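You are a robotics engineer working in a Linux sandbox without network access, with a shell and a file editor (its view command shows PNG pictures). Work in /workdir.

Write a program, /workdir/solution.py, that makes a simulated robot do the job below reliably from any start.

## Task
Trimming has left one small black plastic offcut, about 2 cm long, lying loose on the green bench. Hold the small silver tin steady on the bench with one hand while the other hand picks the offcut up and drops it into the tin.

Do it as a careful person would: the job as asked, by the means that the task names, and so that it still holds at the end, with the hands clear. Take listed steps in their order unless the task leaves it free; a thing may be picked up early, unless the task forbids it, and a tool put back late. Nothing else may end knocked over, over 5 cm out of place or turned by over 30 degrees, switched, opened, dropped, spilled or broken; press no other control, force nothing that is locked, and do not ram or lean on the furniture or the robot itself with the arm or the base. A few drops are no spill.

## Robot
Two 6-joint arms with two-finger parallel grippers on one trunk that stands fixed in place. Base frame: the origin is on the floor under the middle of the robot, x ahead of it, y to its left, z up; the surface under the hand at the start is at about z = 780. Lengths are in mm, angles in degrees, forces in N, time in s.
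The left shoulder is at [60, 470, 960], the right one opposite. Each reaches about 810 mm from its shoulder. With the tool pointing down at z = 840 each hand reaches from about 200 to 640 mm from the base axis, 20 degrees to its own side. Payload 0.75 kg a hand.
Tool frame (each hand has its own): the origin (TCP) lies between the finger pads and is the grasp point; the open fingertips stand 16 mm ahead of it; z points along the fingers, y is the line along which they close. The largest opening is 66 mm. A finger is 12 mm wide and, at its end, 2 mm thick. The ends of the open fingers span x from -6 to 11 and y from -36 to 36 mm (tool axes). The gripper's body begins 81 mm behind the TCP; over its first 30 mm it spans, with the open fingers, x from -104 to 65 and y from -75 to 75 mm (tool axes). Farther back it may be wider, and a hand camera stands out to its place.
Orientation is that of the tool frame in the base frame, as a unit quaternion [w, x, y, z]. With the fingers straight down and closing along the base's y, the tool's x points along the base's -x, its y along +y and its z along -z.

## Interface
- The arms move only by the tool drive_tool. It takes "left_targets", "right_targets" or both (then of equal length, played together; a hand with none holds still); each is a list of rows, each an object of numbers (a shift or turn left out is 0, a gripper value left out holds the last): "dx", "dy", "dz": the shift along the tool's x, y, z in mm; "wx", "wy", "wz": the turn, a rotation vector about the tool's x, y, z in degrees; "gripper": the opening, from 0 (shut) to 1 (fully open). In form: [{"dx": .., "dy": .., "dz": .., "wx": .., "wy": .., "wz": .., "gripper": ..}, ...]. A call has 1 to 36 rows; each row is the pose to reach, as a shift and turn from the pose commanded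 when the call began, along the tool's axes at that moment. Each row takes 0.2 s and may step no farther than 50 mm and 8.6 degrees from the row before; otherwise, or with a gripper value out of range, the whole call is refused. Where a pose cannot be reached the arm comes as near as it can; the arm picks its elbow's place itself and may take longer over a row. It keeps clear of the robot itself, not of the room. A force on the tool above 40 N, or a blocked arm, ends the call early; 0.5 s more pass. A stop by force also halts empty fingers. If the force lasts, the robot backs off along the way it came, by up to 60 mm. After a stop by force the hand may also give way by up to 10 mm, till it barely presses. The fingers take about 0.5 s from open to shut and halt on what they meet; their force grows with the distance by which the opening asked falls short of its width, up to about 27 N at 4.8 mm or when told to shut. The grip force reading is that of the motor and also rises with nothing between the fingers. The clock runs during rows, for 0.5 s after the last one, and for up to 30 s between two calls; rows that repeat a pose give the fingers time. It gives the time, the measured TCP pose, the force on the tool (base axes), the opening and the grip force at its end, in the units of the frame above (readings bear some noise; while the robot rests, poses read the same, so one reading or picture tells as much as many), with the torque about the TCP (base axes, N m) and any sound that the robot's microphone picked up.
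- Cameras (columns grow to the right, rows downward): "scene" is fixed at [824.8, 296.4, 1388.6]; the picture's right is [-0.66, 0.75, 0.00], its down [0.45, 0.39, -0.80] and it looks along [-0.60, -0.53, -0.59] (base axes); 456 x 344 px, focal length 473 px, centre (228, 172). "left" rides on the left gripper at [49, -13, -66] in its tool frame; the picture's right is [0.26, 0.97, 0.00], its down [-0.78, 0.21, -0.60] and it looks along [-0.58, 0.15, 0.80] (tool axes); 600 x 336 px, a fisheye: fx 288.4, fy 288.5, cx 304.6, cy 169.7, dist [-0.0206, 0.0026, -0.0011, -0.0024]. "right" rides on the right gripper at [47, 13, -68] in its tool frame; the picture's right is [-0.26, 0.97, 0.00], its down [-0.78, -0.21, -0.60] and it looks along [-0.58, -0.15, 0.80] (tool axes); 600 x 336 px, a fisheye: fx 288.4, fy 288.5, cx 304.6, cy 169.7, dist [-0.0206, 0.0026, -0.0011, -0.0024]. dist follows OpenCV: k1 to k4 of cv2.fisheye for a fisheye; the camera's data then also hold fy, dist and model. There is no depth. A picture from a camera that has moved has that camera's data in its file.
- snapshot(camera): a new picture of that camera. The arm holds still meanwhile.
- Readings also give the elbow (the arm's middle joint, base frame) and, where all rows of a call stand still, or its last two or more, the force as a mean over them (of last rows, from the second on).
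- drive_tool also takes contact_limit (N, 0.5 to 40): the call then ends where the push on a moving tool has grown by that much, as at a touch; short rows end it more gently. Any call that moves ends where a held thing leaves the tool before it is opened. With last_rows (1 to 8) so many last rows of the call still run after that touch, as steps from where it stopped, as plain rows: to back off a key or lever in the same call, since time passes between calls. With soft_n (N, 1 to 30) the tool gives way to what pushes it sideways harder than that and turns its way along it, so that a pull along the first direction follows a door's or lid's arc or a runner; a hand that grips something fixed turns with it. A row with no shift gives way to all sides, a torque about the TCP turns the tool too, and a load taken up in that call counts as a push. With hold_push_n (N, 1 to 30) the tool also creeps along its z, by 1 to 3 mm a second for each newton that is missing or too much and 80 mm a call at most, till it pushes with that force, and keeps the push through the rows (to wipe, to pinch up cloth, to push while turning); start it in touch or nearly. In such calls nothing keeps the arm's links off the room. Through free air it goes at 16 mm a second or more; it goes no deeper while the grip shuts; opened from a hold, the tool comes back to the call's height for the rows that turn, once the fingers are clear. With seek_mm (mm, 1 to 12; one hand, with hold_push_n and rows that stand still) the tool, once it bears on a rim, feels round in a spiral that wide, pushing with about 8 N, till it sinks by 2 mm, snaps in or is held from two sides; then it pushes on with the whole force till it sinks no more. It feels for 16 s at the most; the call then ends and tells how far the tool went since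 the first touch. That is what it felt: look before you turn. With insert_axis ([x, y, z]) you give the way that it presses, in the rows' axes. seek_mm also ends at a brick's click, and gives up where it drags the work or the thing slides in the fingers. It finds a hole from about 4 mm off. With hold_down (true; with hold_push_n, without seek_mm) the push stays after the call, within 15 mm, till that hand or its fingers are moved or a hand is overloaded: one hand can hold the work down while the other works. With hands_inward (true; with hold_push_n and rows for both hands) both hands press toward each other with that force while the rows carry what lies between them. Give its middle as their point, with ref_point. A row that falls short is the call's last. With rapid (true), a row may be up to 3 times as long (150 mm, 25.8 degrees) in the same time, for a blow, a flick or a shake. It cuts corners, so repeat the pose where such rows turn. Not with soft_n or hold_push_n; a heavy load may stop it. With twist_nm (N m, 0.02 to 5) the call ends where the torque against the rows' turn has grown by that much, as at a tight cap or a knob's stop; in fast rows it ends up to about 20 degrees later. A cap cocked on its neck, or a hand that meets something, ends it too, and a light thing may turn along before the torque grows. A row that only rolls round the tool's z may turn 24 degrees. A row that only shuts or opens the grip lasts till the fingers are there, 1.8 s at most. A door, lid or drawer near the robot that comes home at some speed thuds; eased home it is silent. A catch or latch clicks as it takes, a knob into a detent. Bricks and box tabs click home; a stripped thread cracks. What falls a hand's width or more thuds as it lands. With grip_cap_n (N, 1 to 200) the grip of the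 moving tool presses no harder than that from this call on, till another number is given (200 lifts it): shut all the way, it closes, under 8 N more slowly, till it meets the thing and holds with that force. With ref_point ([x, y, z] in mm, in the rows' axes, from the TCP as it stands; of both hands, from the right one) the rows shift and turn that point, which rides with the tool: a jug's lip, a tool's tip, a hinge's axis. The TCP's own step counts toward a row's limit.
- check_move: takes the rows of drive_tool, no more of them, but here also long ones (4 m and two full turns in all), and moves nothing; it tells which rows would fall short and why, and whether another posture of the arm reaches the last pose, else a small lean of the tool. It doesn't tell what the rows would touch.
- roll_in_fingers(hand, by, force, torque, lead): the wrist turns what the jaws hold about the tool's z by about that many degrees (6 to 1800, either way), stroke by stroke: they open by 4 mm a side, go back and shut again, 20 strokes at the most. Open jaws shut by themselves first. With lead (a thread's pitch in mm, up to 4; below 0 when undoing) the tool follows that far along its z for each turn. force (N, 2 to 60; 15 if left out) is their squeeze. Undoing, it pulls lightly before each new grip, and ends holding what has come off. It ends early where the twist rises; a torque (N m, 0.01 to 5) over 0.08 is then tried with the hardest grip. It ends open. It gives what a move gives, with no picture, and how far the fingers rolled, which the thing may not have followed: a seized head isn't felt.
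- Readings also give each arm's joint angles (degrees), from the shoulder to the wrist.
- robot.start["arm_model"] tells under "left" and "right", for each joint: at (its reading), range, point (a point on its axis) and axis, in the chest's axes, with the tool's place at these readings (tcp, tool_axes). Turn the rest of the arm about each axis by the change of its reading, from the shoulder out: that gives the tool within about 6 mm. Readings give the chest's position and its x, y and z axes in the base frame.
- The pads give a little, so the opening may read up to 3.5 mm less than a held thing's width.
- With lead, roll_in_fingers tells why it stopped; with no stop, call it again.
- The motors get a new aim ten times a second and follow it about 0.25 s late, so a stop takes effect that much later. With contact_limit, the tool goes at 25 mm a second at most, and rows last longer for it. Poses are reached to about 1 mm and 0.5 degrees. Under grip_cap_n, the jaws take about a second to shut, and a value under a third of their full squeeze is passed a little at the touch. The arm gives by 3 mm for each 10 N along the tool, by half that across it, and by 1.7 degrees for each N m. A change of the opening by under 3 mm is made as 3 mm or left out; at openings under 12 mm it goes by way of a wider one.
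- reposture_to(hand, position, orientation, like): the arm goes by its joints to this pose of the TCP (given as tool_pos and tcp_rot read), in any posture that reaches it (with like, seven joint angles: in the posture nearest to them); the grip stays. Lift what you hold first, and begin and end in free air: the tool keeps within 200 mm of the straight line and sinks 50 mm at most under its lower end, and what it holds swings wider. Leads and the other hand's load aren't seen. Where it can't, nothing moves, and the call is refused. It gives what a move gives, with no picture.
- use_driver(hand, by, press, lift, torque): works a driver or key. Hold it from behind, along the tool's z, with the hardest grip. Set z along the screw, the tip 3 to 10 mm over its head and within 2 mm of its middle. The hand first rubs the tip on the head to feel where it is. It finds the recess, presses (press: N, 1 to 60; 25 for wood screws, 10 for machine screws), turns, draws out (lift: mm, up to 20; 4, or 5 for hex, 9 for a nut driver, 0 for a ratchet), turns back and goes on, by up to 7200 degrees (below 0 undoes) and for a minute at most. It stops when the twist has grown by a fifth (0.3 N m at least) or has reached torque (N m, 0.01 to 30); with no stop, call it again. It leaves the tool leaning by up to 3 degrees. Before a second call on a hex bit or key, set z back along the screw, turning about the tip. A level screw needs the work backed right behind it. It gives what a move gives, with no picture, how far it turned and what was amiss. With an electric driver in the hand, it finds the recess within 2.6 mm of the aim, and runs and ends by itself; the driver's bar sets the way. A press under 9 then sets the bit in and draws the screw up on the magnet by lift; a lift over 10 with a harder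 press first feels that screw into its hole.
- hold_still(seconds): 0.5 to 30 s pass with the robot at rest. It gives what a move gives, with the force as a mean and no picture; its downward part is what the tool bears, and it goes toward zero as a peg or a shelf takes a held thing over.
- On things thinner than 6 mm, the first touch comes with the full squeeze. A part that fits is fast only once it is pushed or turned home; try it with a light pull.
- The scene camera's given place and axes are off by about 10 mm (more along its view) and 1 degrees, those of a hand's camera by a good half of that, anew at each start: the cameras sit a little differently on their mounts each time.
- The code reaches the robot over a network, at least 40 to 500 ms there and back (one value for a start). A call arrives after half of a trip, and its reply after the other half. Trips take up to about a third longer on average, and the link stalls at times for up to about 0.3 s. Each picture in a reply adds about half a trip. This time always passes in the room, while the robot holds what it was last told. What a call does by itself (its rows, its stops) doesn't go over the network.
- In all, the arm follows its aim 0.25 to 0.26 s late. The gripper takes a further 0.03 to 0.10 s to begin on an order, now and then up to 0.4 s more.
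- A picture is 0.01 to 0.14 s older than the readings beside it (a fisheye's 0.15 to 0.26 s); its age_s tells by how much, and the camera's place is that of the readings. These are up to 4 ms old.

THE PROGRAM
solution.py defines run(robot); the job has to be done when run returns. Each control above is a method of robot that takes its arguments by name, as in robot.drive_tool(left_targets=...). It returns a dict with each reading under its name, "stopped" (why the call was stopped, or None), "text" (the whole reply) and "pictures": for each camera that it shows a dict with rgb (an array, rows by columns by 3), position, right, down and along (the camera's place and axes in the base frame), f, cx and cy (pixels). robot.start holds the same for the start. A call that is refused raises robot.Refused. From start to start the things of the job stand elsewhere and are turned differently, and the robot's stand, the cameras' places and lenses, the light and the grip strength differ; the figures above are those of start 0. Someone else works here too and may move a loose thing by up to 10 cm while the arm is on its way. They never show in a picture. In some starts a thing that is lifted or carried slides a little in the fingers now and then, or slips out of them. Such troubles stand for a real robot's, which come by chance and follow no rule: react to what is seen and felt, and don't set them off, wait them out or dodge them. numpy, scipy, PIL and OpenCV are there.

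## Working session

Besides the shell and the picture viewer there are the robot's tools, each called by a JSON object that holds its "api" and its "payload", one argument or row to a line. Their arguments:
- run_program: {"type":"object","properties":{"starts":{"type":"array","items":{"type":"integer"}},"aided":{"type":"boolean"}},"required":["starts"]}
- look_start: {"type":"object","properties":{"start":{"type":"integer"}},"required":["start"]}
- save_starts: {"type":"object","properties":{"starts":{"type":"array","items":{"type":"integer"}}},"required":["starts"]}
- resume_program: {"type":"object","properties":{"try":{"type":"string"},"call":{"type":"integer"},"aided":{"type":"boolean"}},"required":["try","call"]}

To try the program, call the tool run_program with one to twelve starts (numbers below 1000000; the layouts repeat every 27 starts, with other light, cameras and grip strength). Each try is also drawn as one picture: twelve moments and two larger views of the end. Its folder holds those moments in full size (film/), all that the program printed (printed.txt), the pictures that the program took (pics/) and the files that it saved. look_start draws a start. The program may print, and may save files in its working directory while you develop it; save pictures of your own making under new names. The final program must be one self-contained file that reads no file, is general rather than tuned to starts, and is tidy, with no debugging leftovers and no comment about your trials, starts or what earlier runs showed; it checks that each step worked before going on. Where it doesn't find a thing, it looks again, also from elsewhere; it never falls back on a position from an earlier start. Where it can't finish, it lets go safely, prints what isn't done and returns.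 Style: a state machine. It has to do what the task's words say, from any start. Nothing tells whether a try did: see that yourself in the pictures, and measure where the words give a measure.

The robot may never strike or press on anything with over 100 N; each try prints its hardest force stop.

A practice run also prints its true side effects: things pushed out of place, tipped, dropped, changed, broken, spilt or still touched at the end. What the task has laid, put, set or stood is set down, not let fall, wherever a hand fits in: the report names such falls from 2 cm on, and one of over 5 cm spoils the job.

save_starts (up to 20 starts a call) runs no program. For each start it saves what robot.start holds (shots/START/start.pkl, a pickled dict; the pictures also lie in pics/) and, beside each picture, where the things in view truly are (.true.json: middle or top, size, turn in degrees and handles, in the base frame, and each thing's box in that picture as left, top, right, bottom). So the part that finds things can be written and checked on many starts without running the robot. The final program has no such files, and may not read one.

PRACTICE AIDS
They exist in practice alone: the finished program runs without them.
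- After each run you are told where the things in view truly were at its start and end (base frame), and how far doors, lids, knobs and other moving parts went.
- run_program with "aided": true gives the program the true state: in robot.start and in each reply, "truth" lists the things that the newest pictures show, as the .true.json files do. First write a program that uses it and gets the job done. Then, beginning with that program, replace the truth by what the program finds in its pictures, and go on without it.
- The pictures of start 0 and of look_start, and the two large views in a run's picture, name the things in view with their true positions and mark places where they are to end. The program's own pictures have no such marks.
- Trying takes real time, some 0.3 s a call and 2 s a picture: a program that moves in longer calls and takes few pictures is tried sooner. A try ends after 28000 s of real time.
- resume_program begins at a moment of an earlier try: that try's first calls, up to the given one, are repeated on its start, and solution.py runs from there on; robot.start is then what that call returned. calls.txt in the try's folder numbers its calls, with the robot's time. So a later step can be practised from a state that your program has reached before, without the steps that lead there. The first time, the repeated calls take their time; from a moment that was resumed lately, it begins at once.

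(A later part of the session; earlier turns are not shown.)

View /tmp/a.png

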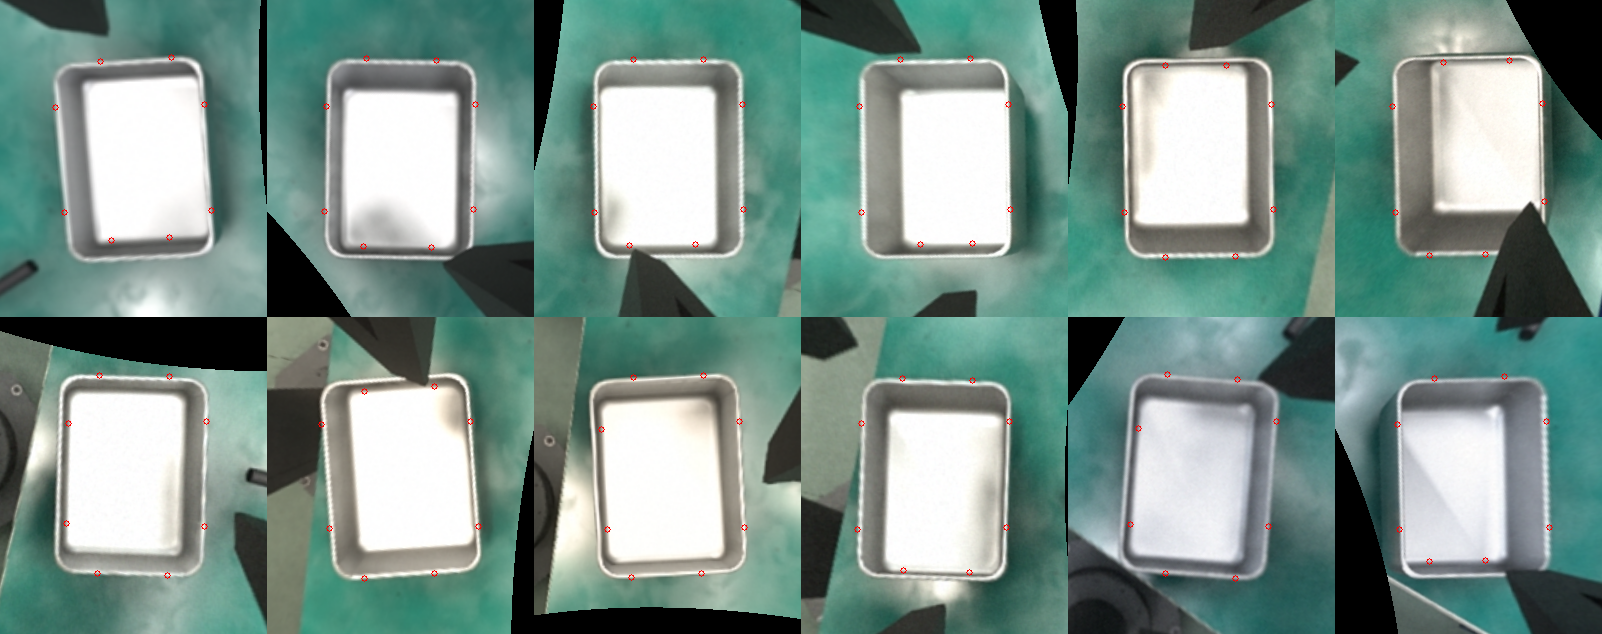

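```bash
cd /workdir && ls && cat src/1_head.py && cat src/2_see.py
```

```text
base.py
cal.pkl
fing.pkl
fing.py
fing2.py
kin.py
mont.py
pics
runs
shots
solution.py
src
start0
summ.py
t1.py
t2.py
t3.py
t4.py
tp.py
tp2.py
tp3.py
tp4.py
tp5.py
tp6.py
tp7.py
"""Hold the tin with one hand while the other picks the offcut up and drops it in.

One hand pinches a wall of the tin and leans away from it. The other takes the
offcut off the bench with its fingertips and lets it go just over the tin's
floor. Which hand does what, and in which pose, is planned from the pictures.

The job needs about 2 mm of accuracy, so the robot first measures itself: each
hand camera's place from the fingers in its pictures, and each arm's joint
zeros from how the tin's rim looks. Moves make up for the joints' friction.

Lengths are in mm, angles in degrees, places in the base frame.
"""
from collections import namedtuple
from itertools import product

import cv2
import numpy as np
from scipy.ndimage import map_coordinates
from scipy.optimize import least_squares
from scipy.spatial.distance import cdist
from scipy.spatial.transform import Rotation

HANDS = ("left", "right")
UP = np.array([0.0, 0.0, 1.0])

# The bench and the things of the job.
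BENCH_Z = 780.0
AREA_X, AREA_Y = (190.0, 690.0), (-500.0, 500.0)  # the part of the bench that is searched
TIN_HALF = np.array([59.7, 44.7])  # half length and half width of the rim
TIN_CORNER = 12.0
RIM_Z = BENCH_Z + 34.0
OFFCUT_Z = BENCH_Z + 2.7
CLUTTER_Z = BENCH_Z + 40.0  # dark things on the bench are taken to be this tall

# The robot.
FULL_OPENING = 66.0
TIP = np.array([3.6, 0.0, 16.5])  # the middle of the fingers' ends, in the tool frame
TIP_HALF_WIDTH = 5.0
STAND_X, STAND_Z = 165.0, 835.0  # upper front edge of the robot's stand

Pose = namedtuple("Pose", "p axes")
Thing = namedtuple("Thing", "xy yaw score")


class Trouble(Exception):
    """A step went wrong; the job can go on from a safe pose."""


def turn(axis, degrees):
    c, s = np.cos(np.radians(degrees)), np.sin(np.radians(degrees))
    if axis == "x":
        return np.array([[1, 0, 0], [0, c, -s], [0, s, c]])
    if axis == "y":
        return np.array([[c, 0, s], [0, 1, 0], [-s, 0, c]])
    return np.array([[c, -s, 0], [s, c, 0], [0, 0, 1]])


def spin(rotation_vector):
    return Rotation.from_rotvec(rotation_vector, degrees=True).as_matrix()


def spin_between(a, b):
    """The rotation vector from axes a to axes b, in a's axes."""
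    return Rotation.from_matrix(a.T @ b).as_rotvec(degrees=True)


def facing(yaw, lean=0.0, roll=0.0):
    """Tool axes with the fingers down, then swung forward toward yaw by lean."""
    return turn("z", yaw) @ turn("y", 180.0 - lean) @ turn("z", roll)


def with_tip_at(point, axes):
    return Pose(point - axes @ TIP, axes)


def shifted(pose, shift):
    return Pose(pose.p + shift, pose.axes)


def backed_off(pose, distance):
    return shifted(pose, -distance * pose.axes[:, 2])


def at_height(xy, z):
    xy = np.asarray(xy, float)
    return np.concatenate([xy, np.full(xy.shape[:-1] + (1,), z)], -1)


def on_thing(thing, local):
    """Base-frame xy of points given in a thing's own axes."""
    return thing.xy + np.asarray(local) @ turn("z", thing.yaw)[:2, :2].T


def outside_tin(tin, xy):
    """Distance of points from the tin's outline, negative inside."""
    local = np.abs((xy - tin.xy) @ turn("z", tin.yaw)[:2, :2]) - TIN_HALF + TIN_CORNER
    return np.linalg.norm(np.maximum(local, 0), axis=-1) + np.minimum(local.max(-1), 0) - TIN_CORNER


def difference(a, b):
    """How far and by what angle two sightings of a two-ended thing differ."""
    return np.linalg.norm(a.xy - b.xy), abs((a.yaw - b.yaw + 90) % 180 - 90)


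# ---------------------------------------------------------------- seeing

def project(picture, points):
    """Pixels of points given in the camera's own axes."""
    x, y, z = np.moveaxis(points, -1, 0)
    radius = np.hypot(x, y) + 1e-9
    if "dist" in picture:
        angle = np.minimum(np.arctan2(radius, z), 1.4)
        scale = angle * np.polyval(np.r_[picture["dist"][::-1], 1.0], angle ** 2) / radius
    else:
        scale = 1.0 / np.maximum(z, 1e-3)
    return np.stack([picture["cx"] + picture["f"] * x * scale,
                     picture["cy"] + picture.get("fy", picture["f"]) * y * scale], -1)


def camera_pose(picture):
    axes = np.stack([picture["right"], picture["down"], picture["along"]], 1)
    return Pose(np.asarray(picture["position"], float), Rotation.from_matrix(axes).as_matrix())


def sample(image, pixels):
    return map_coordinates(image, [pixels[..., 1], pixels[..., 0]], order=1, mode="nearest")


def grid(xs, ys, step):
    """Bench points whose array indices run along x, then y."""
    return np.stack(np.meshgrid(np.arange(*xs, step), np.arange(*ys, step), indexing="ij"), -1)


def steepest_rise(profiles, offsets):
    """Where each profile rises fastest, and whether that is a true peak."""
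    slope = np.gradient(profiles, offsets, axis=1)
    best = slope.argmax(1)
    return offsets[best], np.where((best > 0) & (best < len(offsets) - 1), slope.max(1), 0.0)


class View:
    """A picture. One from a hand is placed by what is now known of that arm."""

    def __init__(self, picture, arm=None):
        self.picture, self.arm = picture, arm
        self.reading = arm.reading if arm else None
        self.rgb = picture["rgb"].astype(np.float32)

    @property
    def pose(self):
        return self.arm.camera(self.reading, self.arm.errors) if self.arm else camera_pose(self.picture)

    def rays(self, points):
        pose = self.pose
        return (points - pose.p) @ pose.axes

    def pixels(self, points):
        return project(self.picture, self.rays(points))

    def shows(self, pixels):
        height, width = self.rgb.shape[:2]
        return ((pixels >= 1) & (pixels <= [width - 2, height - 2])).all(-1)

    def from_above(self, points, z):
        """The colours of a grid of points at height z; black where out of view."""
        pixels = self.pixels(at_height(points, z))
        colours = cv2.remap(self.rgb, pixels.astype(np.float32), None, cv2.INTER_LINEAR)
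        return colours * self.shows(pixels)[..., None]


def finger_outline(opening):
    """Points and tangents of the fingertips' outline as the hand's own camera sees it."""
    corners = np.array([[14.0, 12.8, -10.0], [8.6, 1.7, 16.5], [8.6, 0.0, 16.5],
                        [-1.3, 0.0, 16.5], [-10.4, 2.4, -10.0]]) + [0, opening / 2, 0]
    points, tangents, sides = [], [], []
    for side in (-1, 1):
        line = corners * [1, side, 1]
        for a, b, count in zip(line, line[1:], (12, 1, 8, 12)):
            points += [a + (b - a) * (i + 0.5) / count for i in range(count)]
            tangents += [(b - a) / np.linalg.norm(b - a)] * count
            sides += [side] * count
    return np.array(points), np.array(tangents), np.array(sides)


def fit_mount(pictures, given, opening):
    """The camera's true pose in the tool frame, from where its pictures show the fingers.

    The fingers stay dark in every picture while the background changes, so the
    brightest value of each pixel gives their clean silhouette. Returns the pose
    and the share of the outline that fits.
    """
    lens = pictures[0]
    bright = np.max([p["rgb"].max(2) for p in pictures], 0).astype(np.float32)
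    points, tangents, sides = finger_outline(opening)

    def mount(error):
        return Pose(given.p + given.axes @ error[:3], given.axes @ spin(error[3:]))

    def pixels(error, where=points):
        pose = mount(error)
        return project(lens, (where - pose.p) @ pose.axes)

    def normals(error):
        along = pixels(error, points + 0.1 * tangents) - pixels(error)
        along /= np.linalg.norm(along, axis=1, keepdims=True)
        return along[:, ::-1] * [-1, 1] * sides[:, None]

    across, depth = np.arange(-18.0, 18.1, 1.5), np.arange(-32.0, 32.1, 2.0)
    shifts = np.array(list(product(across, across, depth)))
    tried = project(lens, (points - given.p) @ given.axes - shifts[:, None])
    level = np.log(cv2.GaussianBlur(bright, (0, 0), 1.5) + 10)
    out = 4 * normals(np.zeros(6))
    contrast = np.clip(sample(level, tried + out) - sample(level, tried - out), -0.5, 0.7)
    error = np.r_[shifts[contrast.mean(1).argmax()], 0.0, 0.0, 0.0]

    smooth = cv2.GaussianBlur(bright, (0, 0), 0.7)
    for reach in (7, 4, 3):
        here, out = pixels(error), normals(error)
        offsets = np.arange(-reach, reach + 0.01, 0.25)
        found, slope = steepest_rise(sample(smooth, here[:, None] + offsets[:, None] * out[:, None]), offsets)
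        edges, good = here + found[:, None] * out, slope > 5

        def misfit(e):
            return ((pixels(e) - edges) * out).sum(1)[good]

        error = least_squares(lambda e: np.r_[misfit(e), e / [6, 6, 12, 0.5, 0.5, 0.5]],
                              error, loss="soft_l1").x
    return mount(error), (np.abs(misfit(error)) < 1.2).sum() / len(points)


def guess_tin(view, near=None):
    """The best match for a bright rim round a grey inside, near a place or anywhere."""
    step = 2.0
    if near is None:
        points = grid((AREA_X[0] - 40, AREA_X[1] + 20), AREA_Y, step)
    else:
        points = near + grid((-200, 200), (-200, 200), step)
    red, green, _ = cv2.split(view.from_above(points, RIM_Z))
    grey = np.clip((red / (green + 1) - 0.72) / 0.12, 0, 1) * np.clip((red - 50) / 30, 0, 1)
    rim = cv2.dilate(red, np.ones((3, 3), np.uint8))

    def moved(image, shift):
        matrix = np.array([[1, 0, -shift[1] / step], [0, 1, -shift[0] / step]])
        return cv2.warpAffine(image, matrix, image.shape[::-1])

    def mean_over(image, corners):
        kernel = np.zeros((81, 81), np.float32)
        cv2.fillConvexPoly(kernel, np.round(np.asarray(corners)[:, ::-1] / step + 40).astype(np.int32), 1.0)
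        return cv2.filter2D(image, -1, kernel / kernel.sum(), borderType=cv2.BORDER_CONSTANT)

    best = Thing(np.zeros(2), 0.0, -1.0)
    for yaw in np.arange(0.0, 180.0, 6.0):
        axes, edge = turn("z", yaw)[:2, :2], 0.0
        for axis, sign in product((0, 1), (-1, 1)):
            normal = sign * axes[:, axis]
            drop = np.clip((rim - moved(red, 5.5 * normal) - 18) / 30, 0, 1) * np.clip((rim - 70) / 30, 0, 1)
            drop *= moved(green, 7 * normal) > 1
            middle = normal * (TIN_HALF[axis] - 1.5)
            half = axes[:, 1 - axis] * (TIN_HALF[1 - axis] - TIN_CORNER)
            edge = edge + mean_over(drop, [middle - half, middle + half]) / 4
        inside = (TIN_HALF - 5) * np.array([[1, 1], [1, -1], [-1, -1], [-1, 1]]) @ axes.T
        score = np.sqrt(np.maximum(edge * mean_over(grey, inside), 0))
        cell = np.unravel_index(score.argmax(), score.shape)
        if score[cell] > best.score:
            best = Thing(points[cell], yaw, float(score[cell]))
    return best


def trace_wall(view, tin, normal, reach):
    """The outer edge of one wall's rim, near where it is expected: two points on it, or None."""
    along, step = normal[::-1], 0.25
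    span = abs(along @ TIN_HALF) - TIN_CORNER - 2
    places = np.arange(-span, span + 0.1, 2.0)
    depths = np.arange(-reach - 3, reach + 7, step)

    def point(place, depth):
        local = normal * TIN_HALF + np.multiply.outer(place, along) - np.multiply.outer(depth, normal)
        return at_height(on_thing(tin, local), RIM_Z)

    pixels = view.pixels(point(*np.meshgrid(places, depths, indexing="ij")))
    level = sample(cv2.GaussianBlur(view.rgb[..., 0], (0, 0), 0.6), pixels)
    shown = view.shows(pixels)

    def at(offset):
        return np.roll(level, -int(offset / step), axis=1)

    # The rim is brighter than what lies outside it, and than the wall's inner face if that shows.
    response = np.clip((at(1.25) - at(-2.0)) / 70, 0, 1) * np.clip(at(1.25) / 150, 0, 1)
    to_wall = point(0.0, 0.0) - view.pose.p
    inner_face = (to_wall[:2] @ (on_thing(tin, normal) - tin.xy)) / -to_wall[2] * (RIM_Z - BENCH_Z)
    if inner_face > 6:
        response += np.clip((at(1.25) - np.minimum(at(4.0), at(6.0))) / 40, 0, 1)
    response *= shown

    ends = np.array([(a, b) for a, b in product(np.arange(-reach, reach + 0.1, 0.5), repeat=2)
                     if abs(a - b) < 0.3 * span])
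    lines = ends[:, :1] + (ends[:, 1:] - ends[:, :1]) * np.linspace(0, 1, len(places))
    cells = np.round((lines - depths[0]) / step).astype(int)
    rows = np.arange(len(places))
    line = cells[response[rows, cells].mean(1).argmax()]

    near = np.arange(-10, 11)
    found, slope = steepest_rise(level[rows[:, None], line[:, None] + near], near * step)
    edges = depths[line] + found
    good = (slope > 8) & shown[rows[:, None], line[:, None] + near].all(1)
    for tolerance in (1.5, 0.9, 0.7):
        if good.sum() < 10:
            return None
        fit = np.polyfit(places[good], edges[good], 1)
        good &= np.abs(np.polyval(fit, places) - edges) < tolerance
    if good.sum() < 10:
        return None
    two = np.percentile(places[good], [15, 85])
    return point(two, np.polyval(fit, two))


Sighting = namedtuple("Sighting", "view guess rays normals weights")


def sight_tin(view, guess, reach=13.0, walls=3):
    """The rays to the rim of a tin near the guess, if at least so many walls show."""
    points, normals = [], []
    for normal in ([1.0, 0.0], [-1.0, 0.0], [0.0, 1.0], [0.0, -1.0]):
        ends = trace_wall(view, guess, np.array(normal), reach)
        if ends is not None:
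            points += list(ends)
            normals += [normal] * 2
    if len(points) < 2 * walls or np.linalg.matrix_rank(normals) < 2:
        return None
    points, normals = np.array(points), np.array(normals)
    across = at_height(on_thing(guess, normals) - guess.xy, 0.0)
    pixels_per_mm = np.linalg.norm(view.pixels(points + across) - view.pixels(points), axis=1)
    return Sighting(view, guess, view.rays(points), normals, 1 / np.hypot(0.4 / pixels_per_mm, 0.3))


def find_offcuts(view, tin):
    """Small dark bars that lie by themselves on the bench or in the tin, the likeliest first."""
    points = grid(AREA_X, AREA_Y, 1.0)
    colours = cv2.GaussianBlur(view.from_above(points, OFFCUT_Z), (0, 0), 0.7)
    level = colours[..., 1]
    ground = cv2.morphologyEx(level, cv2.MORPH_CLOSE, cv2.getStructuringElement(cv2.MORPH_ELLIPSE, (17, 17)))
    ratio = (level + 1) / (ground + 1)
    count, labels, boxes, _ = cv2.connectedComponentsWithStats(((ratio < 0.68) & (ground > 45)).astype(np.uint8))
    found = []
    for label in range(1, count):
        left, top, width, height, area = boxes[label]
        if area < 20 or max(width, height) > 36:
            continue
        window = np.s_[max(top - 10, 0):top + height + 10, max(left - 10, 0):left + width + 10]
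        blob = labels[window] == label
        darkness = np.percentile(ratio[window][blob], 15)
        core = blob & (ratio[window] < (1 + darkness) / 2)
        xy = points[window][core]
        spread, axes = np.linalg.eigh(np.cov(xy.T))
        thickness, length = np.sqrt(12 * np.maximum(spread, 0))
        distance = cv2.distanceTransform((~blob).astype(np.uint8), cv2.DIST_L2, 3)
        ring = colours[window][(distance > 3) & (distance < 9)]
        alone = np.mean(ring[:, 1] > 1.25 * np.median(level[window][core]) + 6)
        green = np.mean(ring[:, 1] > 1.04 * ring[:, 0])
        in_tin = tin is not None and outside_tin(tin, xy.mean(0)) < 0
        likeness = np.exp(-((length - 18.5) / 7) ** 2 - ((thickness - 6) / 4.5) ** 2)
        if alone > 0.9 and (in_tin or green > 0.4) and likeness > 0.3 and length > 1.5 * thickness:
            yaw = np.degrees(np.arctan2(axes[1, 1], axes[0, 1]))
            found.append(Thing(xy.mean(0), yaw, likeness * min(1.0, (1 - darkness) / 0.55)))
    return sorted(found, key=lambda thing: -thing.score)


def clutter_distances(views, tin, offcut):
    """A function giving the distance from bench points to the nearest one not seen to be bare."""
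    step = 2.0
    points = offcut.xy + grid((-160, 160), (-160, 160), step)
    bare = (outside_tin(tin, points) < 4) | (np.linalg.norm(points - offcut.xy, axis=-1) < 15)
    for view in views:
        red, green, _ = cv2.split(view.from_above(points, BENCH_Z))
        bare |= ((green > 1.15 * red + 8) & (green > 55)) | (green > 135)
    bare = cv2.medianBlur(bare.astype(np.uint8), 3)
    distances = step * cv2.distanceTransform(bare, cv2.DIST_L2, 5)
    return lambda xy: sample(distances, (xy - points[0, 0])[..., ::-1] / step)
```

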